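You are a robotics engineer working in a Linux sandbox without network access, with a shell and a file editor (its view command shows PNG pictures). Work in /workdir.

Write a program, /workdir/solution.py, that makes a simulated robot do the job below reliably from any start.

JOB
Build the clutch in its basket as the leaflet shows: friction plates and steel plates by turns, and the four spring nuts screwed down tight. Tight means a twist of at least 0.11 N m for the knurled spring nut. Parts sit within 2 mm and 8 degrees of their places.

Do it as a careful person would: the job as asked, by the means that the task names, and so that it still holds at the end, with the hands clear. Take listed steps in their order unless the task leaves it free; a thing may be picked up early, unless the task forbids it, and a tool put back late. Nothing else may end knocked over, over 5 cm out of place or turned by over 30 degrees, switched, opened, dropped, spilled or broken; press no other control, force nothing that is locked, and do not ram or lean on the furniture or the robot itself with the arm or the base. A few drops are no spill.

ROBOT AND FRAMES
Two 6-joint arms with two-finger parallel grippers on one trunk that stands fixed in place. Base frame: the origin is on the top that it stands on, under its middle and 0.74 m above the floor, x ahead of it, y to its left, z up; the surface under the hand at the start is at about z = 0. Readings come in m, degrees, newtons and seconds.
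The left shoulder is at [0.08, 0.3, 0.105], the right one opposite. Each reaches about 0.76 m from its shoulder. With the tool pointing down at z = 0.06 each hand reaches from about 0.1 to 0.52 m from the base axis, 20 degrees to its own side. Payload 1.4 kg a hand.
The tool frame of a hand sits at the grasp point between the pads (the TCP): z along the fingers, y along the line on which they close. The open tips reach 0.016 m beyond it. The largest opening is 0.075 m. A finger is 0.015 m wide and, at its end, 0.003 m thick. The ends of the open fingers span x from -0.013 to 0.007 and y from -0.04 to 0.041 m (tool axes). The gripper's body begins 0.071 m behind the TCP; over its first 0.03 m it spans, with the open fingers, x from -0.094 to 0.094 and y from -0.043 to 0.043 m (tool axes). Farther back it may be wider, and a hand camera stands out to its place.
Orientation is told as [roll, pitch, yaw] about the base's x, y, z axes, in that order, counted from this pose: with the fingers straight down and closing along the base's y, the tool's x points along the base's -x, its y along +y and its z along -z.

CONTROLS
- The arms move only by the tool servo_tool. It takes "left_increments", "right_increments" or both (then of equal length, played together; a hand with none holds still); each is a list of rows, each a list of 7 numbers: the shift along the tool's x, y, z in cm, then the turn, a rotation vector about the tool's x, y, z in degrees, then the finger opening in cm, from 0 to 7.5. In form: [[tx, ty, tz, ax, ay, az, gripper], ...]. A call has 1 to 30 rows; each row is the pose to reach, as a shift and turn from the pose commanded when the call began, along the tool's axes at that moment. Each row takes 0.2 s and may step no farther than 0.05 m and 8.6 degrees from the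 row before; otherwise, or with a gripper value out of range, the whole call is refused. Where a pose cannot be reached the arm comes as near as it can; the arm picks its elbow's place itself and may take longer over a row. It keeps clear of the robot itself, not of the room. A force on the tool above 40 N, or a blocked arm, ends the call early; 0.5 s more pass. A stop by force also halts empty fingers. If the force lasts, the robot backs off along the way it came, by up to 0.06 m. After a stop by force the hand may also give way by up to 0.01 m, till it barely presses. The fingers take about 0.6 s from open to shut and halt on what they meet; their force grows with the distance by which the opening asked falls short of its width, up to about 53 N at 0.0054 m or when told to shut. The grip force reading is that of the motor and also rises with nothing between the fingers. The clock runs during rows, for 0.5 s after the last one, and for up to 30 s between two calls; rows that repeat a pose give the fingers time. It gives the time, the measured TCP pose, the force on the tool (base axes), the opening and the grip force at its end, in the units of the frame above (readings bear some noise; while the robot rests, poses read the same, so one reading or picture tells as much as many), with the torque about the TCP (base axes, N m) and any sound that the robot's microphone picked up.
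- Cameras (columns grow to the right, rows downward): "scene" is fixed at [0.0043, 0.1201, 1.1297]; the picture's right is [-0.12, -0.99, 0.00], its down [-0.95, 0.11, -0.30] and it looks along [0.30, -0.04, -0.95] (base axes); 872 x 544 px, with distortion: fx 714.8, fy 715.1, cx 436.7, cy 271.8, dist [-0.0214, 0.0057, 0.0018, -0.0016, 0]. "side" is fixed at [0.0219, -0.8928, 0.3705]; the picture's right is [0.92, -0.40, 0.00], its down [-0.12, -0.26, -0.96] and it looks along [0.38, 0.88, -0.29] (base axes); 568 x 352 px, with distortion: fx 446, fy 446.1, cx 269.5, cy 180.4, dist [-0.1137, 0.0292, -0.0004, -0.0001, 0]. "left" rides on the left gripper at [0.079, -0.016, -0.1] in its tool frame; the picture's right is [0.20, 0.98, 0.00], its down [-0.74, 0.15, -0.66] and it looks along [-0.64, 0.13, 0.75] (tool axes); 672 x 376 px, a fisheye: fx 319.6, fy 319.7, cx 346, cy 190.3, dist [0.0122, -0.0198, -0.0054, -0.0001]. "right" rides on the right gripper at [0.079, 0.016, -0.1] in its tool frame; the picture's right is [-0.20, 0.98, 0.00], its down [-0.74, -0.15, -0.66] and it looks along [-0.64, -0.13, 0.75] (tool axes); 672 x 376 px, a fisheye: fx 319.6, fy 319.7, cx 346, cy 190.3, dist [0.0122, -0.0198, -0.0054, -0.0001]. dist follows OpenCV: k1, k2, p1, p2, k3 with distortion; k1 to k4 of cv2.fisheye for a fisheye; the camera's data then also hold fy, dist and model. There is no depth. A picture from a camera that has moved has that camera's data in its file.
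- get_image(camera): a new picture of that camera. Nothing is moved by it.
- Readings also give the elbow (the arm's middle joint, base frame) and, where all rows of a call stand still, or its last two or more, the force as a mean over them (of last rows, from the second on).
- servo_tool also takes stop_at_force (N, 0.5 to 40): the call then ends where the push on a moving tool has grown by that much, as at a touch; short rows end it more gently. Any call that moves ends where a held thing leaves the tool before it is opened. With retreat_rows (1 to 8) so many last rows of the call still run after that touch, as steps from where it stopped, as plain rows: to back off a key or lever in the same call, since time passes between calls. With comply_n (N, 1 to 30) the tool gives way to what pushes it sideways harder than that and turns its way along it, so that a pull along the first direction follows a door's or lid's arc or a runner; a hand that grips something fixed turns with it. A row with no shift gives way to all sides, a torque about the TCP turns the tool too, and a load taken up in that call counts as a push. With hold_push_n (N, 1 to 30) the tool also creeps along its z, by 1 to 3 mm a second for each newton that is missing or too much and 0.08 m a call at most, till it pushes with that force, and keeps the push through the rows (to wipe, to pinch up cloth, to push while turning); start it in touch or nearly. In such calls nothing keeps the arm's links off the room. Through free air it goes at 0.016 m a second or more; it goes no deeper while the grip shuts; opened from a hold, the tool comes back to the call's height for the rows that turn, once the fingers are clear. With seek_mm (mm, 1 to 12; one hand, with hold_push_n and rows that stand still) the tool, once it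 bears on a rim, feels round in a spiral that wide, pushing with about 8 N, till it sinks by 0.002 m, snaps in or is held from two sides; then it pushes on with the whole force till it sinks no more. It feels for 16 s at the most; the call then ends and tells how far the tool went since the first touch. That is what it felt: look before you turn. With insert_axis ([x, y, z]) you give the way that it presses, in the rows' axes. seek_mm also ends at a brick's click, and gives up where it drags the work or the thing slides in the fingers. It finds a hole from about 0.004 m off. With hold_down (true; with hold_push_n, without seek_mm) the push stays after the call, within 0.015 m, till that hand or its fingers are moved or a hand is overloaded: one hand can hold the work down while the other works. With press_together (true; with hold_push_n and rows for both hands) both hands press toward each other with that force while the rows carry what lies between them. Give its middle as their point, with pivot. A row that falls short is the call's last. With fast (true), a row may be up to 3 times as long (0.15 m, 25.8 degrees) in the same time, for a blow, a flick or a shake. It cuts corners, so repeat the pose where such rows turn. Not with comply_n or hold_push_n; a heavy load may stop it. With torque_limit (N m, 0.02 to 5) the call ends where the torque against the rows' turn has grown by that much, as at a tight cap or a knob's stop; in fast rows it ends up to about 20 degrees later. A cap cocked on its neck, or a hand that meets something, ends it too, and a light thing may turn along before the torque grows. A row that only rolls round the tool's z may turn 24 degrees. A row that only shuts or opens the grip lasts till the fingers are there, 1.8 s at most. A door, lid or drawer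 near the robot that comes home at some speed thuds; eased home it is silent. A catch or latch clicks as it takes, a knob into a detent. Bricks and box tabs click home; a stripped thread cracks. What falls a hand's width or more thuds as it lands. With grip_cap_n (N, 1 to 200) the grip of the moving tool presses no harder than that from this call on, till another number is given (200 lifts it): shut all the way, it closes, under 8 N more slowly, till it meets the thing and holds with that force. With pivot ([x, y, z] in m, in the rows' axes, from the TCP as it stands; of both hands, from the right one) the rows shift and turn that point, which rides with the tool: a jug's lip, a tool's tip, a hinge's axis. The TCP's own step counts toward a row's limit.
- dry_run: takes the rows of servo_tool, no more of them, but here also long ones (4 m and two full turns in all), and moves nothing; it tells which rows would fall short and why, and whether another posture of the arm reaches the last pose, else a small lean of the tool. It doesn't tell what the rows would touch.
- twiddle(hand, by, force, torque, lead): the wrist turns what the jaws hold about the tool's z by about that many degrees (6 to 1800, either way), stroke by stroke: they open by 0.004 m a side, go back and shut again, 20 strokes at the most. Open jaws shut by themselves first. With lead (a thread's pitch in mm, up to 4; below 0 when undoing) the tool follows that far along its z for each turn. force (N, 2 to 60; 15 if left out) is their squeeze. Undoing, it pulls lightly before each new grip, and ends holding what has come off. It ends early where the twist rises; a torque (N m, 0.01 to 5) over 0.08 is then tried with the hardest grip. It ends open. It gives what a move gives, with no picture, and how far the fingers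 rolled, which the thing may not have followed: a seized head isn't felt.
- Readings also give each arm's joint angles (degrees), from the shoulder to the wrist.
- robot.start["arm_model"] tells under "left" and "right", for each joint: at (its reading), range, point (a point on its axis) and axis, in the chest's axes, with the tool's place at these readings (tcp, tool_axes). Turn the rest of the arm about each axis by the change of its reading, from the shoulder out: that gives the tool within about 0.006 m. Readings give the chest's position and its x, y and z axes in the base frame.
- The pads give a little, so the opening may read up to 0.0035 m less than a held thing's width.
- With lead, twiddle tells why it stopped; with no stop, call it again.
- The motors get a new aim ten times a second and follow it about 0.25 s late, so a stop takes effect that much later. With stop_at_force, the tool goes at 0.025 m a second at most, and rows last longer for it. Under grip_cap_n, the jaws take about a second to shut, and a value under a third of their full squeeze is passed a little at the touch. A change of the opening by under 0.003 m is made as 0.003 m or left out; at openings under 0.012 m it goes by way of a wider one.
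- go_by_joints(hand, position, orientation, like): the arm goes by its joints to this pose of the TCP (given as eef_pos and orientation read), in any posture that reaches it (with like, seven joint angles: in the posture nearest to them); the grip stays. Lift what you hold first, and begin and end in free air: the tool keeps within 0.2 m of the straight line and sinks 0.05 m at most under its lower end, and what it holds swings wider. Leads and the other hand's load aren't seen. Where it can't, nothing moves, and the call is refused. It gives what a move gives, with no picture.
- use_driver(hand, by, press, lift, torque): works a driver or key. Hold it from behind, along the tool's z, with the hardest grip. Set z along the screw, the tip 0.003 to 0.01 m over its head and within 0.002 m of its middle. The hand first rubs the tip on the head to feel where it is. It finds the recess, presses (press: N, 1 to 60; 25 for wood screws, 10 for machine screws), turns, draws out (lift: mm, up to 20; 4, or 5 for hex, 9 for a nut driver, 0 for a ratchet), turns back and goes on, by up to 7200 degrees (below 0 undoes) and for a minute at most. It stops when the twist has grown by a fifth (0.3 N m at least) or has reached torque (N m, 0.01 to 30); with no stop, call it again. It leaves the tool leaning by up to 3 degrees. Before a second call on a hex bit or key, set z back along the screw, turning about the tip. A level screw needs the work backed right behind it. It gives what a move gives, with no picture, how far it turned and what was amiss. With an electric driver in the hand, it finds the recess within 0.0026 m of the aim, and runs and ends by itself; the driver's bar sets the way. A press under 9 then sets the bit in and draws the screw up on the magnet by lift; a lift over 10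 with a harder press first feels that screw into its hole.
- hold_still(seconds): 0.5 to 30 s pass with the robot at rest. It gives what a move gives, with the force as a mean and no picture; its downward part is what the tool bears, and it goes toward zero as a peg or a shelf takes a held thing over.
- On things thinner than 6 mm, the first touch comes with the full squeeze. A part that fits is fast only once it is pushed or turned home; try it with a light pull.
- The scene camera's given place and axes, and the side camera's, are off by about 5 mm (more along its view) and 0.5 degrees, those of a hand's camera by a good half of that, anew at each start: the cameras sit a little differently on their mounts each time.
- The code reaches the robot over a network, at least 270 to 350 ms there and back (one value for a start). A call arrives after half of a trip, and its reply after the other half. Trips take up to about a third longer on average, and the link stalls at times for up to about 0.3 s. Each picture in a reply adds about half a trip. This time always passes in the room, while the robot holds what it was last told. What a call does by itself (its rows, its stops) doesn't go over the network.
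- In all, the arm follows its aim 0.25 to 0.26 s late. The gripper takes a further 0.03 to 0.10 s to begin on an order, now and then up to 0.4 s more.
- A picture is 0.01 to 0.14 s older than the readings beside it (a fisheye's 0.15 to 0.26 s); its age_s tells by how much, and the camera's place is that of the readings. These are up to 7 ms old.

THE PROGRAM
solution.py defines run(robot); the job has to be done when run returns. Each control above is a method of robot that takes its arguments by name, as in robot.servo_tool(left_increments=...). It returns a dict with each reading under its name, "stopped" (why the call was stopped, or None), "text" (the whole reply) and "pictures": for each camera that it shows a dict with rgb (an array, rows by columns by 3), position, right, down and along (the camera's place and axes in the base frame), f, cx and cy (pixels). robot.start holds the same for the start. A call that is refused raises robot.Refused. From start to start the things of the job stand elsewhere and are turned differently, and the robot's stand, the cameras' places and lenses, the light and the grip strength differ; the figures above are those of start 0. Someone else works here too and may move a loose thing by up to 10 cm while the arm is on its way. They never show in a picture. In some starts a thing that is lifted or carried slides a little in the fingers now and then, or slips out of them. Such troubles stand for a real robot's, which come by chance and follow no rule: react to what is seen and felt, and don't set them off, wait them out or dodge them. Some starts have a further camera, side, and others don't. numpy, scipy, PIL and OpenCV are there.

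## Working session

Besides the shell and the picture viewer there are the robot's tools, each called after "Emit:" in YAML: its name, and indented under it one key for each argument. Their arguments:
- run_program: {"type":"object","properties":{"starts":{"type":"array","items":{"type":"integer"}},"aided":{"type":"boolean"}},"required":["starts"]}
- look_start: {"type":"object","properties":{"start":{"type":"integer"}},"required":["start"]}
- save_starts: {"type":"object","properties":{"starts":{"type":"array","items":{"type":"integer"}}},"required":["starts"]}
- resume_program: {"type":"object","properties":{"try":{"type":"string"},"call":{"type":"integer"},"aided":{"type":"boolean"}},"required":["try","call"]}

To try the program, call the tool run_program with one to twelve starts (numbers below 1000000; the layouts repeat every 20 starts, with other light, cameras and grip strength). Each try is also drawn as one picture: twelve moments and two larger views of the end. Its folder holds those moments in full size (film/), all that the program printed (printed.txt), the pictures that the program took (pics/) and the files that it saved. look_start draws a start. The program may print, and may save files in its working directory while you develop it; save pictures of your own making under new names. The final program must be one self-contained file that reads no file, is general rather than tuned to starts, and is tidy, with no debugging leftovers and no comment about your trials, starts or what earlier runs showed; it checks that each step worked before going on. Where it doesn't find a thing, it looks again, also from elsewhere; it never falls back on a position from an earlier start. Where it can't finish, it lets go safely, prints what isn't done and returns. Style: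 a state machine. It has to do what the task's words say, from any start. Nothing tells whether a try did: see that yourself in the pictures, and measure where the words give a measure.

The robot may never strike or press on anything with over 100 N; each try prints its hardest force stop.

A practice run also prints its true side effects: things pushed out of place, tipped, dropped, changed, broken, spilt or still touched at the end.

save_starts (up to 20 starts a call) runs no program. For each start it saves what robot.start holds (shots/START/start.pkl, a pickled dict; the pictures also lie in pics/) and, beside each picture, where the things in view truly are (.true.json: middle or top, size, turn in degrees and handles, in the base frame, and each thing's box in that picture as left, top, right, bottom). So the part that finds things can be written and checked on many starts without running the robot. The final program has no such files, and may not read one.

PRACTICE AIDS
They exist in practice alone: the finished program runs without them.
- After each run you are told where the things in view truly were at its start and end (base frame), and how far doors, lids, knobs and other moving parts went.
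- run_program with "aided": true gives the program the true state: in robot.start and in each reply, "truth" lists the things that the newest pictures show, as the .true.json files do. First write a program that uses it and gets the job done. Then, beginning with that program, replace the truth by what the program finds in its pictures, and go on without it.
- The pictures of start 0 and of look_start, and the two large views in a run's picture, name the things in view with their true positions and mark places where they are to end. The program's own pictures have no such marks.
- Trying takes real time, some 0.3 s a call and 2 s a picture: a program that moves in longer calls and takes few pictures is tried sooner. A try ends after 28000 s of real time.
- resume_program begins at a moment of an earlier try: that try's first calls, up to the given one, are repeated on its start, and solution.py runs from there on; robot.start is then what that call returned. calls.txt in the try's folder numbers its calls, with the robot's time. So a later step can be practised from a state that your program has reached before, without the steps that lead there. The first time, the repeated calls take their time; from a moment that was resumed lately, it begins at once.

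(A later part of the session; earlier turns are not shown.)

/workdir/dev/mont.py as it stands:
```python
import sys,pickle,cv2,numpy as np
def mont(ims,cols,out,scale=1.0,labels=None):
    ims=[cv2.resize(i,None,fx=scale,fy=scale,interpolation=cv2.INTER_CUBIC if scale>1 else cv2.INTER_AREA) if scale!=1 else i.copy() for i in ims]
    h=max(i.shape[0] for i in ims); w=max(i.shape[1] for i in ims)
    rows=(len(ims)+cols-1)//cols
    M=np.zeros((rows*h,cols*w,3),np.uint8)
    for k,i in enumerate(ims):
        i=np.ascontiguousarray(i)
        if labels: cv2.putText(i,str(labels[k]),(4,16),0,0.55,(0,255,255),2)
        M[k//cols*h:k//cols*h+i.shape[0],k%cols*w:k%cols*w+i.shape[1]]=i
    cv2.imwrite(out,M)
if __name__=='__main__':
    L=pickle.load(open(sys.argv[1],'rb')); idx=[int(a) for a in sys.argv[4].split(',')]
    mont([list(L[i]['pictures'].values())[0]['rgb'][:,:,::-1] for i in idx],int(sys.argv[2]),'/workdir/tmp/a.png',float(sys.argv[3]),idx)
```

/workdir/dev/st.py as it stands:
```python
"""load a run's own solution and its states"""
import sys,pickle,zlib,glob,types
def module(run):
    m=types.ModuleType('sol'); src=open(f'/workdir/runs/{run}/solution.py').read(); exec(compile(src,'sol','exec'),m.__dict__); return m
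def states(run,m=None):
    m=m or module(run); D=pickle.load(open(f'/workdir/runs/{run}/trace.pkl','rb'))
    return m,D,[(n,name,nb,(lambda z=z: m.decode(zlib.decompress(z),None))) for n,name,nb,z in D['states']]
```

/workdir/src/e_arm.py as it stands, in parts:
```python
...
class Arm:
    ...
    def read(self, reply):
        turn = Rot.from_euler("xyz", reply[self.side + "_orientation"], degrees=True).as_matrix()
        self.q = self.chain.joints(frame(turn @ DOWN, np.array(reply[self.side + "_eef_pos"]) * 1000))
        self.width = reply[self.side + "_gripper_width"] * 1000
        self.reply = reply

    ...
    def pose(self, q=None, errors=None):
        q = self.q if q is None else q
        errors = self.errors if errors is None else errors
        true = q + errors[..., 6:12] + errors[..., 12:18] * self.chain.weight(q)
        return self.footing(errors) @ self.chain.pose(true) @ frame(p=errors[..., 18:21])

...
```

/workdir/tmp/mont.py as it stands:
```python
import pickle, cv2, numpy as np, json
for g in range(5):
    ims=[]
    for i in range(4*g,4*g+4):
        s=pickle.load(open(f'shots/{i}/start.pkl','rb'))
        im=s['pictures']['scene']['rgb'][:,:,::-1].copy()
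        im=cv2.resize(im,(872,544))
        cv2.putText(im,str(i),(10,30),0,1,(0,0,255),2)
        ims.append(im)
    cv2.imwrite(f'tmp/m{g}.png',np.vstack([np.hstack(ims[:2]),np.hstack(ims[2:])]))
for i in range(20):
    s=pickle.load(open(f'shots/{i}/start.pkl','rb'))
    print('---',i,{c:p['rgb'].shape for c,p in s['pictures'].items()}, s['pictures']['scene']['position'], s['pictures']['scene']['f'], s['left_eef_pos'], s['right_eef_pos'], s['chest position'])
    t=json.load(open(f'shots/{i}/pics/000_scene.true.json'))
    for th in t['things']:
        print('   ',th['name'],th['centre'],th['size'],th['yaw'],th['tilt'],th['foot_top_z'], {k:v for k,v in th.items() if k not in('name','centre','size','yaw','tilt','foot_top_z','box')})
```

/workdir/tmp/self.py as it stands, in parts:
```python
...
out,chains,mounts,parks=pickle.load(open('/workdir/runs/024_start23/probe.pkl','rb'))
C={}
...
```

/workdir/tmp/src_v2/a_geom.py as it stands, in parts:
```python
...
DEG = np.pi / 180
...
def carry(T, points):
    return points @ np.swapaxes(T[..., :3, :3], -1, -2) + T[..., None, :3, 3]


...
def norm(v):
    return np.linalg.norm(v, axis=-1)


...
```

```bash
cd /workdir; cat > tmp/self2.py <<'E'
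exec(open('/workdir/tmp/self.py').read().split("if __name__")[0])
def pts(side,q):
    c=C[side]; T,P,A=c.pose(q,axes=True); m=np.array([1,1 if side=='left' else -1,1])
    d=dict(upper=np.linspace(P[1],P[2],9)[3:],fore=np.linspace(P[2],P[3],9),wrist=P[4][None],axis=carry(T,np.array([[-44,0,-120.],[-44,0,-80]])),cam=(T@mounts[side=='right'])[None,:3,3],body=carry(T,np.array([[-94,0,-85.]])),tip=T[None,:3,3])
    return {k:v*m for k,v in d.items()}
G=[pts(*g) for g in good]; B=[pts(*b[:2]) for b in bad]
if __name__=='__main__':
  for name,o in (('pole',0*X),('other',np.array([60,-300,0.])),('own',np.array([60,300,0.]))):
    print(name,'z bands',np.arange(0,450,50))
    for k in G[0]:
        P=np.vstack([g[k] for g in G]); r=norm((P-o)[:,:2])
        print('  %6s'%k,np.array([r[(P[:,2]>=z)&(P[:,2]<z+50)].min(initial=999) for z in range(0,450,50)]))
E
python3 tmp/self2.py; grep -n "def stands" -A10 src/g_world.py | head -3
```

```text
pole z bands [  0  50 100 150 200 250 300 350 400]
   upper [999. 999. 333. 164. 116.  89. 117. 195. 999.]
    fore [999. 999. 999.  62.  43.  14.  22.  35. 142.]
   wrist [999. 302.  62.  31.  28.  32.  33. 180. 999.]
    axis [182.  90.  56.  56.  41.  43. 166. 999. 999.]
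     cam [ 76.  44.  23.  16.  31.  50. 999. 999. 999.]
    body [ 95.  46.  22.  15.  14.  94. 179. 999. 999.]
     tip [ 76.  73.  64. 118. 209. 999. 999. 999. 999.]
other z bands [  0  50 100 150 200 250 300 350 400]
   upper [999. 999. 636. 444. 364. 365. 402. 483. 999.]
    fore [999. 999. 999. 198. 125. 139. 150. 186. 264.]
   wrist [999. 439. 148. 115. 127. 129. 178. 430. 999.]
    axis [238. 127. 124. 103. 118. 149. 396. 999. 999.]
     cam [191.  94.  44.  48.  49. 153. 999. 999. 999.]
    body [241. 108.  91.  63.  70. 110. 383. 999. 999.]
     tip [ 90.  88.  82. 187. 447. 999. 999. 999. 999.]
own z bands [  0  50 100 150 200 250 300 350 400]
   upper [999. 999.  69.   8.   0.   0.   0.   0. 999.]
    fore [999. 999. 999. 107.   2.   0.   0.   0.  63.]
   wrist [999. 327. 149.  65.  69.  54.  69. 140. 999.]
    axis [232. 117.  94.  87.  69.  83. 138. 999. 999.]
     cam [224.  77.  60.  31.   4.  27. 999. 999. 999.]
    body [107. 106. 116. 112. 120. 143. 255. 999. 999.]
     tip [ 82.  71.  75.  96. 185. 999. 999. 999. 999.]
75:def stands(arms):
76-    """The arms' feet and the camera's pole."""
77-    s = Shape()
```

View /workdir/start0/pics/000_side.png

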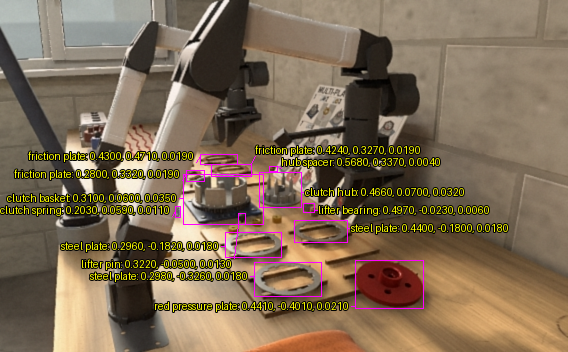

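```bash
cd /workdir; cat > tmp/self3.py <<'E'
exec(open('/workdir/tmp/self.py').read().split("if __name__")[0])
from scipy.optimize import minimize
def segd(p,a,b):
    d=b-a; t=np.clip(((p-a)*d).sum(-1)/(d*d).sum(-1),0,1); return norm(p-a-t[...,None]*d)
HP=np.array([[0,0,0],[-25,0,-45],[-70,0,-85],[0,0,-85],[-44,0,-125],[-44,0,-166],[-44,0,-220],[79,0,-100.]])
def prep(S):
    W=[];U=[]
    for s in S:
        c=C[s[0]]; T,P,A=c.pose(s[1],axes=True); m=np.array([1,1 if s[0]=='left' else -1,1])
        W.append(np.vstack([carry(T,HP),P[3]])*m); U.append(P[1:3]*m)
    return np.array(W),np.array(U)
G,B=prep(good),prep(bad)
def dists(D,back=0.45):
    W,U=D; own=np.array([60,300,0.]); oth=own*[1,-1,1]
    return np.stack([segd(W,own,own+110*Z),segd(W,U[:,:1],U[:,1:]),segd(W,oth,oth+[0,20,370]),segd(W,0*X,50*Z),segd(W,50*Z,50*Z+500*np.array([-back,0,1]))],1)
g,b=dists(G),dists(B)
names='column upper other foot pole'.split()
for back in (.3,.45,.6): print(back,dists(G,back).min(0)[4])
lo=g.min(0)
for n,r in zip(names,lo): print(n,r)
ex=(b-lo).reshape(len(b),-1).min(1); print('excess of bad',np.percentile(ex,[50,75,90,95,98,100]))
for i in np.argsort(-ex)[:12]:
    k=np.unravel_index((b[i]-lo).argmin(),lo.shape); print(round(ex[i]),names[k[0]],k[1],bad[i][2][-10:],bad[i][1]/DEG,B[0][i,0],(b[i]-lo).min(1))
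E
python3 tmp/self3.py
```

```text
0.3 [75. 75. 56. 80. 78. 63. 50. 41. 75.]
0.45 [ 75.  77.  71.  85.  88.  78.  66.  48. 102.]
0.6 [ 75.  78.  71.  88.  93.  85.  75.  53. 118.]
column [ 71. 100. 114.  88. 100.  99. 112.  59. 118.]
upper [ 55.  80. 106.  76.  85.  91. 105.  33. 110.]
other [ 75.  96.  74.  86. 103. 108.  98.  51. 113.]
foot [ 75.  78.  71.  93. 100. 105. 116.  57. 154.]
pole [ 75.  77.  71.  85.  88.  78.  66.  48. 102.]
excess of bad [18. 26. 34. 38. 44. 58.]
58 pole 2 bot's body [ -91. -109.  129.   69.    6.  -54.] [109. 150.  31.] [ 66.  59. 300.  63.  58.]
57 other 0 bot's body [-71. -42.  51.  90. -43.  88.] [  68. -163.   77.] [332. 143.  57. 104. 104.]
45 other 1 bot's body [-75. -40.  42.  77. -12.  41.] [ 124. -183.   30.] [357. 143.  45. 100. 104.]
45 other 7 bot's body [-79. -56.  79.  33.  31.  86.] [ 212. -211.   27.] [297. 143.  45.  87. 116.]
44 column 7 bot's body [ -62. -126.  133.   53.  -12.  -28.] [139. 117.  57.] [ 44.  52. 323. 106. 106.]
44 pole 8 bot's body [-93. -62.  81.  52.   9. -93.] [ 104. -160.   36.] [291. 143.  56.  59.  44.]
43 upper 1 bot's body [  69. -115.  122.   85.   13.   67.] [108. 179.  67.] [ 43.  43. 323. 121. 107.]
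42 other 1 bot's body [-91. -61.  78.  50.  -1. -58.] [  90. -163.   30.] [301. 143.  42.  77.  63.]
42 upper 3 bot's body [ -60. -117.  124.   81.   -2.   45.] [ 92. 174.  68.] [ 42.  42. 346. 123. 123.]
40 pole 8 bot's body [ 106. -101.  110.   97.  -30.  103.] [127.  99. 134.] [ 70.  57. 261.  99.  40.]
40 upper 7 bot's body [-64. -78. 111.  91.  -1.  -8.] [115. 194.  50.] [ 49.  40. 238. 102. 114.]
39 foot 1 bot's body [ -89. -103.  125.   58.    6.   11.] [ 72. 103.  26.] [ 45.  51. 271.  39.  39.]
```

```bash
cd /workdir; tail -32 runs/023_start25/trace.txt | cut -c1-150; echo; tail -24 runs/023_start32/trace.txt | cut -c1-150
```

```text
    right final cost 0.5 at [ 250.3 -210.5   17.3] tilt 0 lean 0/0 goal z 74 gap 6 held [ 0.  45.7 13. ] 1s
147 t382 pick 
    v40 steel pl 0.75 n215 d [ 2.9 -3.   0.6] [ 0.5 -0.2 -0.1]
    arrive 1 [-0.1 -0.4  0. ]
    width 13.1 held [-0.5 45.6 12.6]
154 t401 align 
    v41 steel pl 0.70 n199 d [-1.4  0.2 -0.3] [-0.2  0.3 -0.3]
    v41 steel pl 0.70 n199 d [-1.4  0.2 -0.3] [-0.1  0.3 -0.3]
    v41 basket 0.70 n175 d [-0.5  0.5  0.1] [ 0.2  0.  -0.1]
    v42 steel pl 0.67 n199 d [ 0.  -0.  -0.1] [-0.1  0.1  0.1]
    v42 steel pl 0.68 n199 d [ 0.  -0.  -0.1] [-0.1  0.1  0.1]
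    v42 basket 0.75 n188 d [-1.2  1.2  0.1] [ 0.1 -0.   0.2]
    v43 steel pl 0.69 n199 d [-0. -0. -0.] [-0.1  0.1  0.1]
    v43 steel pl 0.69 n199 d [-0. -0. -0.] [-0.1  0.1  0.1]
    v43 basket 0.74 n171 d [-0.9  1.   0.6] [0.  0.1 0.1]
    width 13.1 held [ 1.  45.8 13. ]
166 t426 lower 
    sink True lag -2.1 of 4.0 
    lag -2.1 drop 26.5
167 t430 release 
170 t437 check 
    v44 basket 0.73 n360 d [-1.1  1.1  0.8] [0.  0.1 0.1]
    v44 steel pl 0.67 n170 d [-0.3 -0.2  2.1] [ 17.  -16.6   0.4]
    DUE v44 steel plate 0.67 n170 [-0.3  0.3 10.1] [10.  -4.5 -0.3] twist -0.4
    v45 basket 0.68 n374 d [0.4 0.  0.6] [-0.1  0.2  0. ]
    v45 steel pl 0.47 n195 d [-0.9  0.6  4.6] [ 14.7 -11.9  -0.2]
    DUE v45 steel plate 0.47 n195 [ 0.6  0.9 12.6] [ 7.7  0.2 -1. ] twist -0.3
    v46 basket 0.73 n363 d [ 1.  -0.6  0.4] [ 0.1  0.1 -0.2]
    v46 steel pl 0.69 n154 d [-0.7 -1.3  3.2] [ 17.2 -16.5   0. ]
    DUE v46 steel plate 0.69 n154 [-1.3  0.7 11.2] [10.1 -4.5 -0.8] twist -0.1
  TROUBLE the steel plate does not sit in its place
177 t456 give_up 

    v60 steel pl 0.65 n201 d [-0.7  0.6 -0.2] [-0.   0.5  0. ]
    v60 basket 0.70 n189 d [-1.8  0.5  0.1] [0.2 0.  0. ]
    v61 steel pl 0.60 n200 d [ 0.   0.  -0.1] [-0.1 -0.3 -0.1]
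    v61 steel pl 0.60 n200 d [ 0.   0.  -0.1] [-0.1 -0.3 -0.1]
    v61 basket 0.73 n201 d [-1.   0.1  0.4] [ 0.1 -0.1 -0. ]
    v62 steel pl 0.59 n200 d [-0.1  0.   0. ] [ 0.1 -0.  -0. ]
    v62 steel pl 0.59 n200 d [-0.1  0.   0. ] [ 0.1 -0.  -0. ]
    v62 basket 0.72 n199 d [-1.7  0.5  0.7] [ 0.1 -0.1  0.1]
    width 13.2 held [ 0.2 45.8 12.2]
253 t634 lower 
    lag 0.3 drop 21.5
253 t634 release 
256 t642 check 
    v63 basket 0.76 n351 d [-1.   1.4  0.9] [ 0.  -0.3 -0.2]
    v63 steel pl 0.64 n210 d [ 0.  -0.1 -0.6] [10.  -9.6  0.1]
    DUE v63 steel plate 0.64 n210 [-0.  -0.   7.4] [ 6.5 -3.5 -0.1] twist 0.1
    v64 basket 0.69 n365 d [-0.2  1.1  0.1] [-0.2 -0.1  0.1]
    v64 steel pl 0.66 n163 d [-0.7 -0.5 -0.2] [10.9 -9.4  0.4]
    DUE v64 steel plate 0.66 n163 [-0.4  0.7  7.9] [ 7.4 -3.4  0.1] twist 0.2
    v65 basket 0.62 n372 d [1.6 1.  1.6] [-0.4 -0.2  0. ]
    v65 steel pl 0.77 n183 d [ 0.4 -0.6 -0.2] [11.2 -9.7  0.7]
    DUE v65 steel plate 0.77 n183 [-0.6 -0.4  7.8] [ 7.7 -3.6  0.4] twist -0.0
  TROUBLE the steel plate does not sit in its place
262 t658 give_up 
```

```bash
cd /workdir; python3 dev/show.py 023_start25:43,44,46+023_start32:62,63,65 3 1.6 raw; python3 tmp/t3.py 023_start2{1,2,3,4,5,6,7,8,9} 023_start3{0,2,3} | grep steel | cut -c5-170
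```

```text
start21 4 steel r az -179 x-axis z 0.00 tip over hub 6.4 post 4.1 plate [ 0.6 -0.2 27.5] yaw -0.1 tilt 0.2 twist 0.6 -0.1 -0.1 held [ 0.5 45.9 12.1]
start21 6 steel r az 178 x-axis z -0.17 tip over hub 5.5 post 3.8 plate [-0.3  0.6 21.3] yaw 0.0 tilt 0.5 twist 0.5 0.0 -0.0 held [-0.  45.8 13. ]
start21 8 steel r az 3 x-axis z -0.17 tip over hub 2.3 post 3.7 plate [-0.8  0.2 14.1] yaw -0.1 tilt 0.4 twist 0.1 -0.1 -0.6 held [  0.7 -45.9  12.6]
start22 4 steel r az 178 x-axis z -0.17 tip over hub 4.2 post 3.9 plate [-0.6  0.5 25.8] yaw -0.2 tilt 0.0 twist -0.0 0.0 0.0 held [-0.2 45.7 12.7]
start22 6 steel r az 3 x-axis z -0.17 tip over hub 3.4 post 3.8 plate [-0.1 -0.3 21.2] yaw 0.0 tilt 0.2 twist -0.2 -0.0 0.0 held [ -0.4 -45.6  11.4]
start22 8 steel r az 4 x-axis z -0.16 tip over hub 3.2 post 3.8 plate [-0.4  1.5 14.6] yaw -0.3 tilt 0.3 twist 0.1 -0.2 0.3 held [ -0.1 -45.7  13.4]
start23 4 steel r az -179 x-axis z 0.01 tip over hub 6.3 post 4.1 plate [ 0.4  0.2 25.8] yaw 0.2 tilt 0.2 twist -0.2 0.3 -0.1 held [ 0.8 45.7 13.8]
start23 6 steel r az -178 x-axis z -0.00 tip over hub 6.0 post 2.6 plate [-0.4 -0.3 21.3] yaw 0.3 tilt 0.5 twist 0.2 -0.1 -0.1 held [ 1.4 45.8 12.9]
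start23 8 steel r az -178 x-axis z 0.00 tip over hub 5.5 post 4.0 plate [ 0.5 -0.7 16.1] yaw 0.0 tilt 0.2 twist -0.0 0.3 0.3 held [ 2.5 45.7 12.7]
start24 4 steel r az 177 x-axis z -0.17 tip over hub 1.0 post 4.3 plate [ 0.4 -0.5 23.5] yaw -0.0 tilt 0.2 twist -0.3 -0.2 -0.4 held [ 0.  45.8 11.8]
start24 6 steel r az 179 x-axis z -0.18 tip over hub 2.1 post 4.2 plate [-0.   0.5 19.7] yaw -0.2 tilt 0.3 twist -0.3 -0.3 1.1 held [ 0.9 45.9 11.5]
start24 8 steel r az 178 x-axis z -0.18 tip over hub 5.3 post 4.1 plate [-0.4 -0.1 17.3] yaw -0.3 tilt 0.2 twist 1.4 1.2 1.1 held [ 0.5 45.8 12.2]
start25 4 steel r az -178 x-axis z -0.00 tip over hub 4.4 post 4.6 plate [ 1.5  0.4 24.2] yaw -0.0 tilt 0.3 twist -0.3 -0.2 -0.1 held [ 1.  45.8 13. ]
start26 4 steel l az 179 x-axis z -0.18 tip over hub 4.3 post 5.1 plate [ 0.3  0.6 27.9] yaw -0.1 tilt 0.1 twist -0.3 0.2 0.0 held [ 1.3 45.9 10.3]
start26 6 steel r az 179 x-axis z -0.17 tip over hub 3.2 post 4.3 plate [ 0.1 -0.  19.2] yaw 0.1 tilt 0.1 twist -0.2 -0.1 1.2 held [ 1.6 45.8 13.1]
start26 8 steel r az 178 x-axis z -0.19 tip over hub 5.3 post 5.0 plate [ 0.2  0.5 17.5] yaw 0.0 tilt 0.5 twist 1.0 1.2 1.5 held [ 0.  45.9 12.5]
start27 4 steel r az 179 x-axis z -0.00 tip over hub 6.0 post 3.6 plate [-0.3 -0.3 26.6] yaw 0.0 tilt 0.2 twist 0.2 0.1 0.4 held [-0.3 45.8 12.8]
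start27 6 steel r az 178 x-axis z -0.17 tip over hub 3.6 post 4.5 plate [ 0.4 -0.5 19.6] yaw -0.1 tilt 0.1 twist 1.3 1.3 1.3 held [ 0.8 45.8 13.2]
start27 8 steel r az 1 x-axis z -0.17 tip over hub 5.1 post 4.5 plate [ 0.4  0.5 15.6] yaw 0.2 tilt 0.4 twist 1.5 1.4 1.4 held [  2.6 -45.2  13.2]
start28 4 steel r az -179 x-axis z 0.01 tip over hub 5.6 post 2.6 plate [-0.5 -0.4 24.9] yaw 0.3 tilt 0.4 twist 0.2 0.1 -0.0 held [ 0.7 45.8 14. ]
start28 6 steel r az 180 x-axis z 0.01 tip over hub 4.3 post 3.8 plate [ 0.5 -0.7 22.2] yaw -0.2 tilt 0.9 twist 0.0 0.2 0.2 held [ 0.3 45.7 10.5]
start28 8 steel r az -179 x-axis z 0.01 tip over hub 5.5 post 2.8 plate [-0.7  0.4 14.7] yaw 0.1 tilt 1.0 twist 0.0 0.1 0.4 held [ 0.6 46.  13.8]
start29 4 steel r az -178 x-axis z -0.00 tip over hub 5.4 post 3.8 plate [ 0.5 -0.1 27.2] yaw 0.1 tilt 0.1 twist -0.2 0.0 -0.1 held [ 1.6 45.8 11.4]
start29 6 steel r az 179 x-axis z 0.01 tip over hub 4.4 post 3.2 plate [ 0.1 -0.6 19.8] yaw 0.2 tilt 0.5 twist -0.3 -0.4 0.2 held [-0.5 45.7 12.9]
start29 8 steel r az 180 x-axis z 0.00 tip over hub 4.5 post 2.9 plate [-0.4 -0.5 16.8] yaw -0.2 tilt 0.2 twist 0.2 0.2 -0.1 held [ 0.2 45.7 11.1]
start30 4 steel r az -179 x-axis z 0.01 tip over hub 5.7 post 3.4 plate [-0.1  0.8 26.4] yaw -0.1 tilt 0.2 twist -0.0 -0.1 -0.5 held [ -0.7 -45.5  13.2]
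start30 6 steel r az -177 x-axis z -0.18 tip over hub 3.2 post 3.4 plate [-0.5  0.5 20.9] yaw 0.1 tilt 0.3 twist 0.1 -0.2 -0.4 held [  0.5 -45.5  11.7]
start30 8 steel r az -180 x-axis z 0.01 tip over hub 4.9 post 4.1 plate [ 0.7 -0.9 14.8] yaw 0.2 tilt 0.3 twist 0.2 -0.2 -0.3 held [ -1.3 -45.6  13.6]
start32 4 steel r az -179 x-axis z 0.00 tip over hub 6.3 post 3.8 plate [-0.2  0.7 27.3] yaw -0.2 tilt 0.2 twist 0.1 0.2 0.0 held [ 0.2 45.8 12.5]
start32 6 steel r az -180 x-axis z 0.00 tip over hub 5.5 post 3.9 plate [ 0.3  0.2 21.7] yaw 0.0 tilt 0.2 twist -0.5 0.3 -0.0 held [ 0.2 45.8 12.2]
start33 4 steel r az -178 x-axis z 0.01 tip over hub 6.8 post 3.5 plate [-0.2 -0.3 27.6] yaw 0.0 tilt 0.4 twist 0.2 0.1 0.3 held [ 1.2 45.9 12.6]
start33 6 steel r az -178 x-axis z 0.00 tip over hub 6.5 post 3.5 plate [-0.1 -0.3 21.5] yaw 0.1 tilt 0.3 twist 0.3 0.1 0.2 held [ 1.5 45.8 13.4]
start33 8 steel r az 177 x-axis z -0.17 tip over hub 3.5 post 3.5 plate [-0.3 -0.7 14.9] yaw 0.2 tilt 0.0 twist 0.4 0.1 0.1 held [-0.2 45.7 13. ]
```

View /workdir/tmp/a.png

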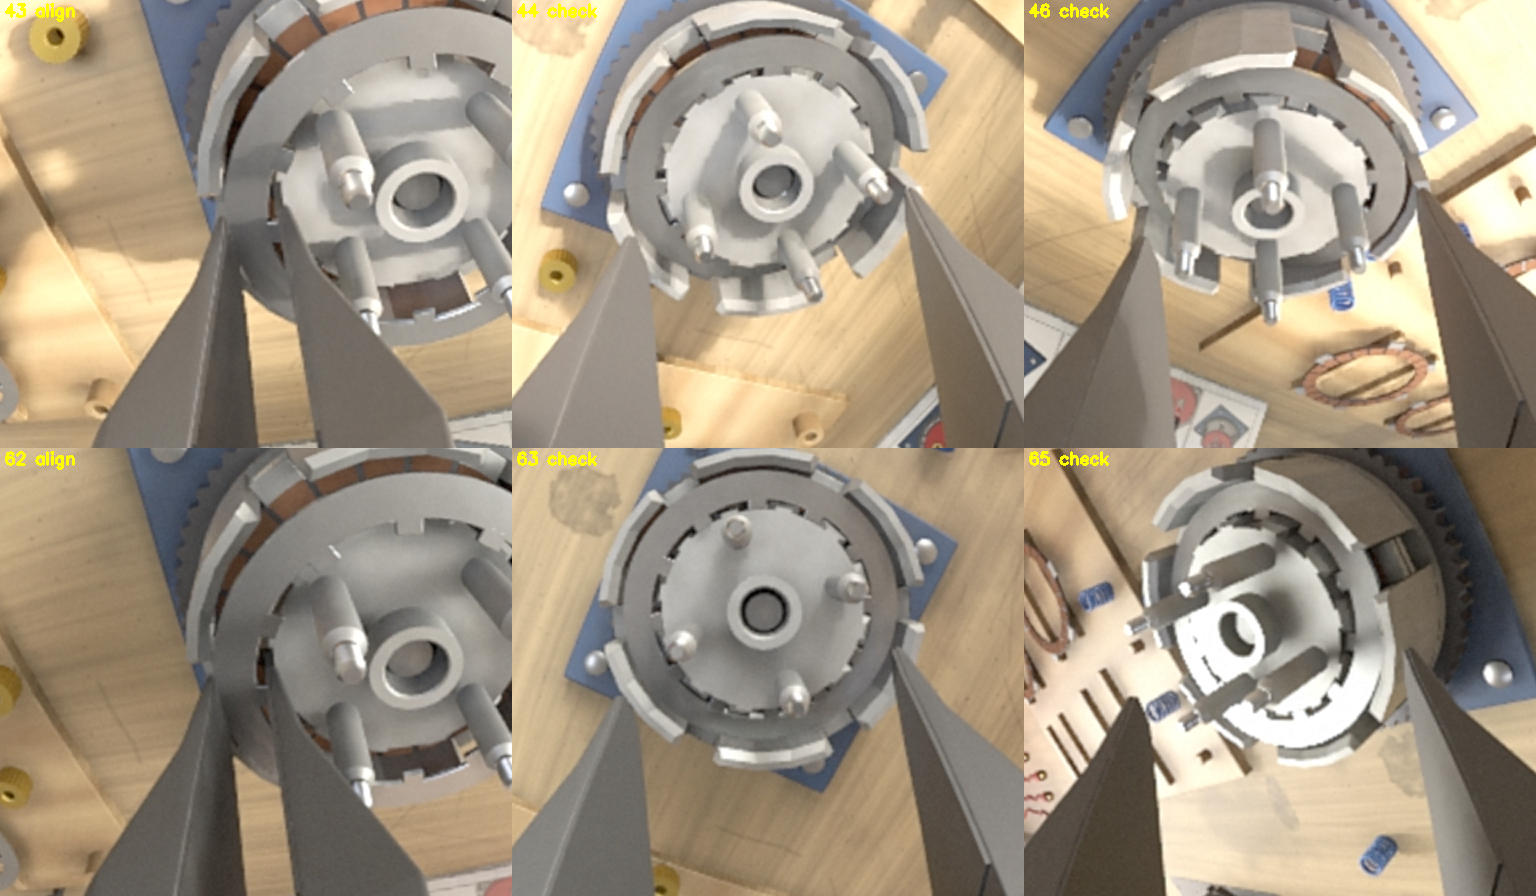

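```bash
cd /workdir; sed -n '/pin #12/,/spring #13/p' runs/023_start30/trace.txt | cut -c1-150; sed -n '/pin #12/,/spring #13/p' runs/023_start28/trace.txt | grep -v basket| cut -c1-150 | head -40
```

```text
417 t1047 choose pin #12
417 t1047 inspect 
    v103 pin 0.00 at [ 444.7 -265.    14. ] tilt 0
    v103 pin 0.00 at [ 444.7 -265.    14. ] tilt 0
    v103 pin 0.00 at [ 444.7 -265.    14. ] tilt 0
    v103 pin 0.81 at [ 440.7 -257.6   22.5] tilt 3
425 t1072 plan 
    right final cost 0.5 at [ 440.7 -257.6   22. ] tilt 0 lean 10/10 goal z 93 gap 6 held [-5.  -0.  15.4] 1s
425 t1072 pick 
    v107 pin 0.73 n65 d [-1.4 -0.6  0.1] [-0.3  0.   0. ]
    arrive 2 [ 0.1 -0.5  0.6]
    width 13.6 held [-5.2 -0.  15.9]
434 t1093 align 
    v108 pin 0.63 n24 d [-0.4  0.2  0. ] [-0.1 -0.6 -0. ]
    v108 pin 0.61 n24 d [-0.3  0.1  0.4] [-0.  -0.9  0. ]
    v108 basket 0.67 n285 d [ 0.6 -0.4  1. ] [-0.2 -0.3  0.2]
    v109 pin 0.47 n37 d [ 6.6 -4.1  0.1] [0.3 0.9 0. ]
    v109 pin 0.45 n15 d [ 5.  -1.6  1.7] [ -0.1 -19.8  -0. ]
    v109 basket 0.64 n275 d [ 1.1 -0.2  1.1] [-0.2 -0.3  0.1]
    v110 pin 0.45 n60 d [ 6.6 -5.3 -0. ] [ 0.4  3.4 -0. ]
    v110 pin 0.33 n35 d [ 4.4 -4.5 -0.4] [  0.  -15.1   0.1]
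    v110 basket 0.68 n255 d [ 0.8 -0.8  0.5] [-0.3 -0.3  0.1]
    v111 pin 0.33 n58 d [ 5.2 -3.1  0.1] [ 0.4 -0.8 -0. ]
    v111 pin 0.40 n37 d [ 4.3 -1.3 -2.3] [ -0.4 -18.2   0.1]
    v111 basket 0.65 n199 d [ 1.3 -0.9  0.9] [-0.3 -0.3  0. ]
    v112 pin 0.30 n38 d [ 2.2 -0.2 -0.1] [-0.2  1.3 -0. ]
    v112 pin 0.41 n38 d [ 1.3  0.1 -1.5] [-0.5 -2.6  0. ]
    v112 basket 0.64 n266 d [1.2 0.1 0.5] [-0.1 -0.3 -0.1]
    width 13.6 held [13.1  8.3 23.1]
459 t1148 lower 
    sink True lag 4.6 of 5.0 
    sink False lag 5.8 of 4.0 WIGGLED
    lag 5.8 drop 4.5
464 t1170 release 
466 t1175 check 
    v113 basket 0.64 n262 d [ 2.6 -0.9  1.1] [ 0.2 -0.4 -0.2]
    DUE v113 pin 0.40 n42 [ 0.1 -0.   0.3] [ 0.3  0.2 -0. ] twist -0.0
468 t1177 survey 
471 t1189 choose spring #13
365 t943 choose pin #12
365 t943 inspect 
    v94 pin 0.00 at [ 509.3 -112.8   14. ] tilt 0
    v94 pin 0.71 at [ 506.9 -111.7   13.6] tilt 1
370 t961 plan 
    right final cost 0.5 at [ 506.9 -111.7   13. ] tilt 0 lean 10/10 goal z 93 gap 6 held [-5.  -0.  15.4] 1s
370 t961 pick 
    v96 pin 0.80 n62 d [1.8 1.6 0.1] [-0.3  0.   0. ]
    arrive 4 [-0.5 -0.  -0.5]
    width 13.6 held [-5.1 -0.  14.9]
384 t992 align 
    v97 pin 0.43 n31 d [ 6.4 -3.1 -0.1] [-0.6 -2.4  0. ]
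    v97 pin 0.49 n29 d [ 2.3 -2.  -1.3] [ 0.4 17.6 -0.2]
    v98 pin 0.41 n41 d [ 1.4 -2.1 -0.2] [0.3 0.5 0. ]
    v98 pin 0.37 n45 d [-2.1 -2.  -1.1] [ 0.  21.4 -0.3]
    v99 pin 0.29 n60 d [ 2.3 -3.3 -0.2] [ 0.5  0.6 -0. ]
    v99 pin 0.28 n55 d [ 1.  -3.2 -0.3] [ 0.3  8.7 -0.2]
    v100 pin 0.39 n47 d [4.4 3.3 0. ] [ 0.4 -3.4  0. ]
    v100 pin 0.39 n47 d [4.4 3.3 0. ] [ 0.4 -3.4  0. ]
    v101 pin 0.39 n60 d [ 2.9 -1.5  0.1] [ 0.5  0.6 -0. ]
    v101 pin 0.48 n59 d [ 2.4 -1.5  0.6] [ 0.1  5.5 -0.2]
    v102 pin 0.34 n69 d [ 2.9 -4.6  0. ] [-0.1 -0.7 -0. ]
    v102 pin 0.38 n35 d [-7.9  2.3 -2.1] [  0.6 -20.    0.8]
  TROUBLE the pin could not be lined up
429 t1126 recover 
430 t1129 align 
    v103 pin 0.36 n55 d [-2.7  4.8  0.2] [ 0.   1.4 -0. ]
    v103 pin 0.36 n55 d [-2.7  4.8  0.2] [ 0.   1.4 -0. ]
    v104 pin 0.35 n56 d [ 4.7  1.3 -0.3] [ 0.3  0.6 -0. ]
    v104 pin 0.44 n41 d [-1.2  3.7 -1.9] [ -0.1 -19.5   0.7]
    v105 pin 0.35 n59 d [ 5.8 -6.7 -0. ] [-0.8 -0.9 -0. ]
    v105 pin 0.47 n38 d [ 5.7 -5.  -1.5] [  0.2 -11.1   0.3]
    v106 pin 0.36 n41 d [ 5.  -4.6 -0. ] [0.3 2.9 0. ]
    v106 pin 0.37 n41 d [-0.2 -4.  -3.7] [ -0.  -13.8   0.5]
    v107 pin 0.36 n41 d [ 3.3 -3.  -0.2] [-0.2  0.3 -0. ]
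    v107 pin 0.39 n41 d [ 0.1 -2.6 -5.1] [ -0.4 -13.7   0.6]
    v108 pin 0.41 n41 d [ 4.1  0.4 -0.1] [ 0.5 -0.9 -0. ]
    v108 pin 0.50 n39 d [ 2.2  1.3 -4.1] [-1.1 -8.   0.3]
  TROUBLE the pin could not be lined up
467 t1210 recover 
```

```bash
cd /workdir; python3 dev/show.py 023_start30:103,104,105,106,108,109,113+023_start28:97,98 3 2.6 tight raw
```

```text
(no output)
```

View /workdir/tmp/a.png

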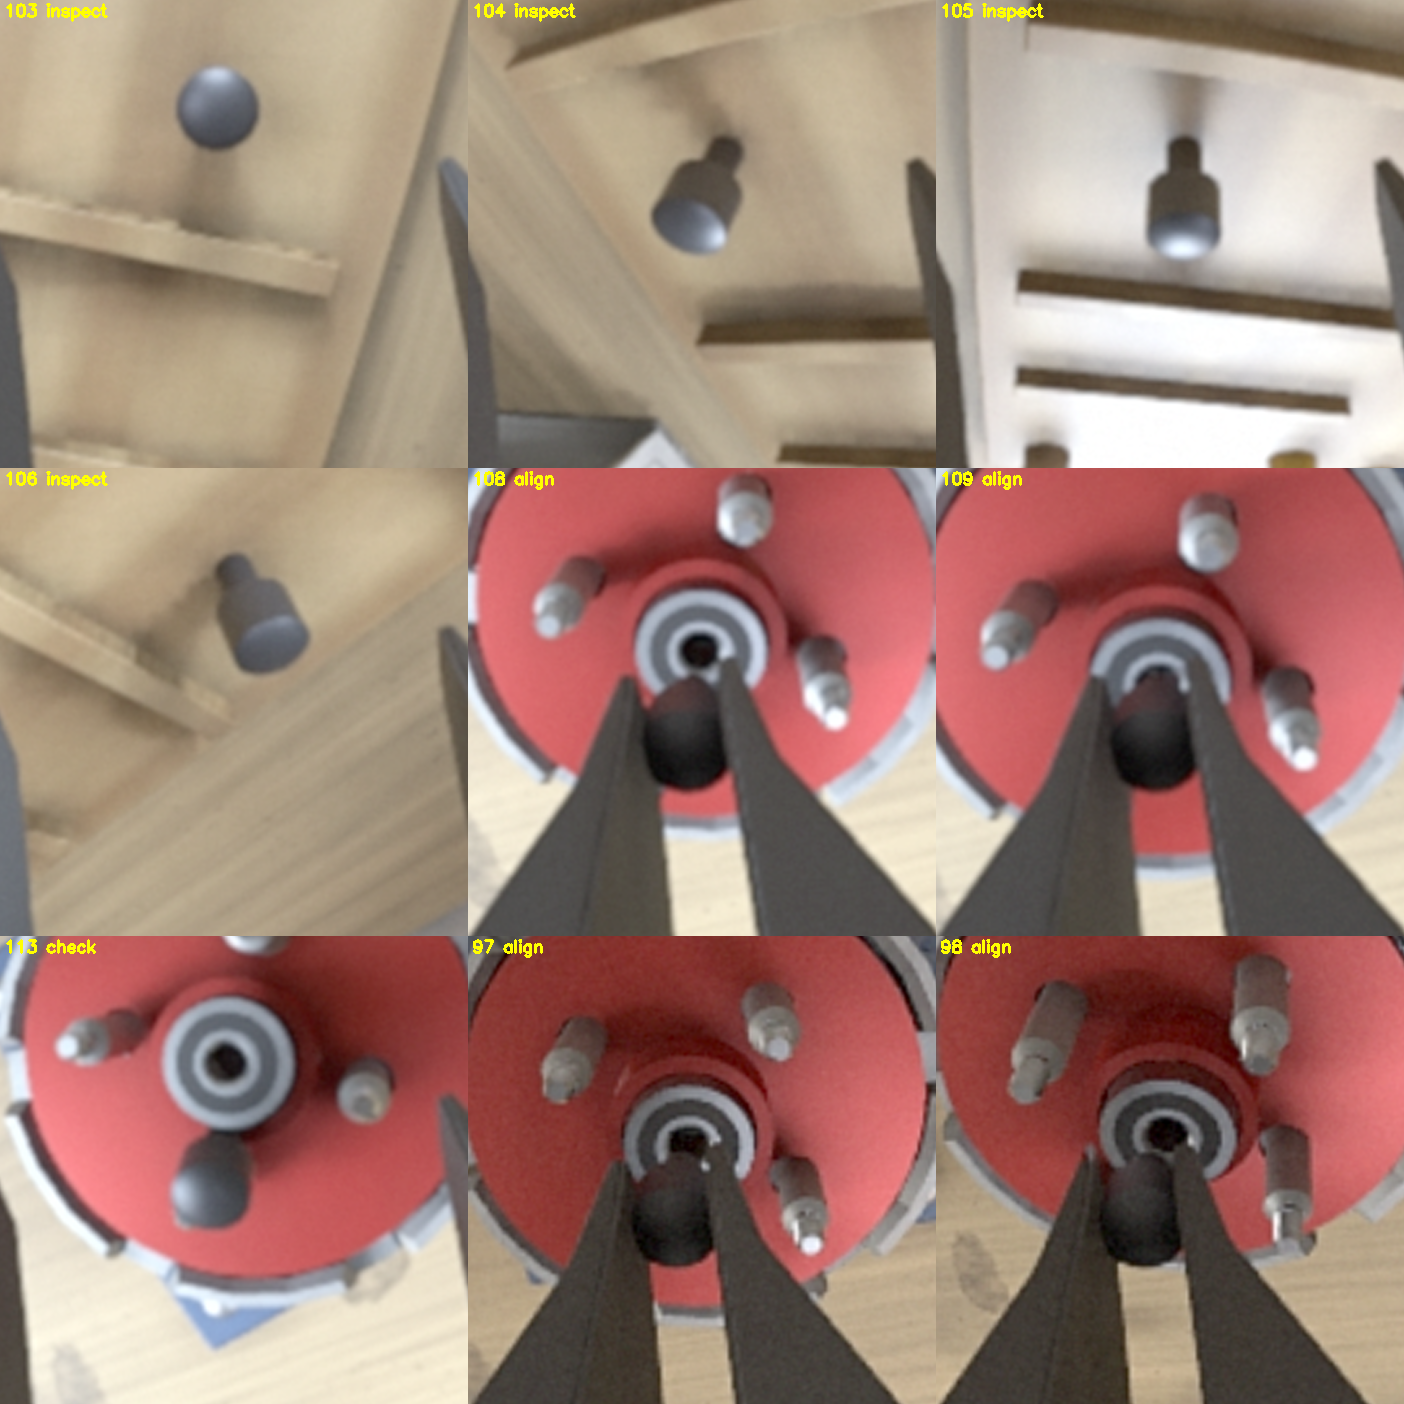

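```bash
cd /workdir; sed -n '/pin #12/,$p' runs/023_start33/trace.txt | grep -v "^[0-9]* t[0-9]* \(survey\|recover\|choose\)" | cut -c1-120 | uniq | head -24; sed -n 1,14p runs/023_start24/trace.txt | cut -c1-120;  grep -B12 -A6 "no way" runs/023_start21/trace.txt | cut -c1-150 | uniq; grep -B7 -A2 "missed" runs/023_start22/trace.txt | cut -c1-150; grep -B22 "not be lined" runs/023_start30/trace.txt | grep -v basket | cut -c1-120
```

```text
377 t973 inspect 
    v96 pin 0.00 at [ 740.1 -287.4   14. ] tilt 0
  TROUBLE the pin is not where it was
394 t1013 inspect 
    v101 pin 0.00 at [ 740.1 -287.4   14. ] tilt 0
  TROUBLE the pin is not where it was
411 t1053 inspect 
    v106 pin 0.00 at [ 740.2 -287.3   14. ] tilt 0
  TROUBLE the right arm stopped short: out of its reach
430 t1098 inspect 
    v110 pin 0.00 at [ 740.1 -287.4   14. ] tilt 0
  TROUBLE the pin is not where it was
447 t1138 inspect 
    v115 pin 0.00 at [ 740.2 -287.3   14. ] tilt 0
    [457 servo_tool] stopped in row 7 (right hand): the force on the tool passed its limit at 40 N (the readings are fro
  TROUBLE the right arm stopped short: stopped in row 7 (right hand): the force on the tool passed its limit at 40 N (th
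464 t1179 inspect 
    v119 pin 0.00 at [ 740.2 -287.3   14. ] tilt 0
  TROUBLE the pin is not where it was
481 t1219 inspect 
    v124 pin 0.00 at [ 740.1 -287.4   14. ] tilt 0
  TROUBLE the pin is not where it was
498 t1259 inspect 
    v129 pin 0.00 at [ 740.2 -287.3   14. ] tilt 0
0 t0 set_out 
7 t17 calibrate 
49 t131 choose spacer #1
  TROUBLE no spacer is to be seen
49 t131 recover 
49 t131 survey 
50 t131 choose spacer #1
  TROUBLE no spacer is to be seen
50 t131 recover 
50 t131 survey 
51 t131 choose spacer #1
51 t131 inspect 
    v22 spacer 0.00 at [242.  170.9  14. ] tilt 0
    v22 spacer 0.64 at [239.2 173.7  10.5] tilt 27
    lag -0.1 drop 2.0
374 t926 release 
377 t932 check 
    v94 basket 0.80 n253 d [-0.6 -0.1  0.1] [ 0.1 -0.2 -0.2]
    DUE v94 bearing 0.64 n136 [ 0.4 -0.3  1.9] [-0.4  0.5 -0. ] twist 0.8
379 t934 survey 
381 t942 choose pin #12
381 t942 inspect 
    v96 pin 0.00 at [ 218.7 -211.4   14. ] tilt 0
    v96 pin 0.55 at [ 213.9 -210.1   31.2] tilt 177
    v96 nut 0.37 at [ 220.  -152.7   -0.4] tilt 0
385 t954 plan 
  TROUBLE no way to grasp the pin
385 t954 recover 
388 t962 survey 
391 t970 choose pin #12
391 t970 inspect 
    v99 pin 0.00 at [ 218.3 -210.8   14. ] tilt 0
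    v99 pin 0.76 at [ 213.6 -210.1   20. ] tilt 1
79 t217 inspect 
    v27 hub 0.50 n264 d [-1.  -2.8 -3.4] [-0.2  0.  12.3]
82 t226 plan 
    left final cost 0.0 at [459.2  61.4   0.6] tilt 0 lean 0/0 goal z 41 gap 4 held [-0. -0. 57.] 0s
82 t226 pick 
    v28 hub 0.40 n402 d [ 1.4 -0.1 -0.1] [ 0.2 -0.2 -0.5]
    arrive 1 [ 0.5  0.1 -1. ]
  TROUBLE the fingers missed the hub
88 t238 recover 
91 t246 survey 
    v82 pressure 0.61 n272 d [ 0.8 -0.6  0.6] [-0.2 -0.2 -0.2]
    arrive 1 [-0.   0.1  0.3]
    width 34.4 held [ 3.8 -0.  27.1]
328 t840 align 
    v83 pressure 0.59 n218 d [-0.  -0.  -0.7] [ 0.1 -0.5 -0.1]
    v83 pressure 0.59 n218 d [-0.  -0.  -0.7] [ 0.1 -0.5 -0.1]
    v84 pressure 0.58 n218 d [ 0.   0.1 -0. ] [-0.  -0.2 -0.2]
    v84 pressure 0.58 n219 d [ 0.   0.1 -0. ] [-0.  -0.2 -0.2]
    v85 pressure 0.58 n218 d [-0.  -0.1  0. ] [0.  0.2 0.2]
    v85 pressure 0.58 n218 d [-0.  -0.1  0. ] [0.  0.2 0.2]
    v86 pressure 0.58 n219 d [ 0.  0. -0.] [-0.1 -0.  -0.2]
    v86 pressure 0.58 n219 d [ 0.  0. -0.] [-0.1 -0.  -0.2]
    v87 pressure 0.61 n218 d [0.  0.1 0.1] [ 0.  -0.2  0.1]
    v87 pressure 0.61 n218 d [0.  0.1 0.1] [ 0.  -0.2  0.1]
    v88 pressure 0.60 n219 d [-0.  -0.1  0.1] [ 0.   0.  -0.2]
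    v88 pressure 0.60 n219 d [-0.  -0.   0.1] [ 0.1  0.  -0.2]
  TROUBLE the pressure plate could not be lined up
```

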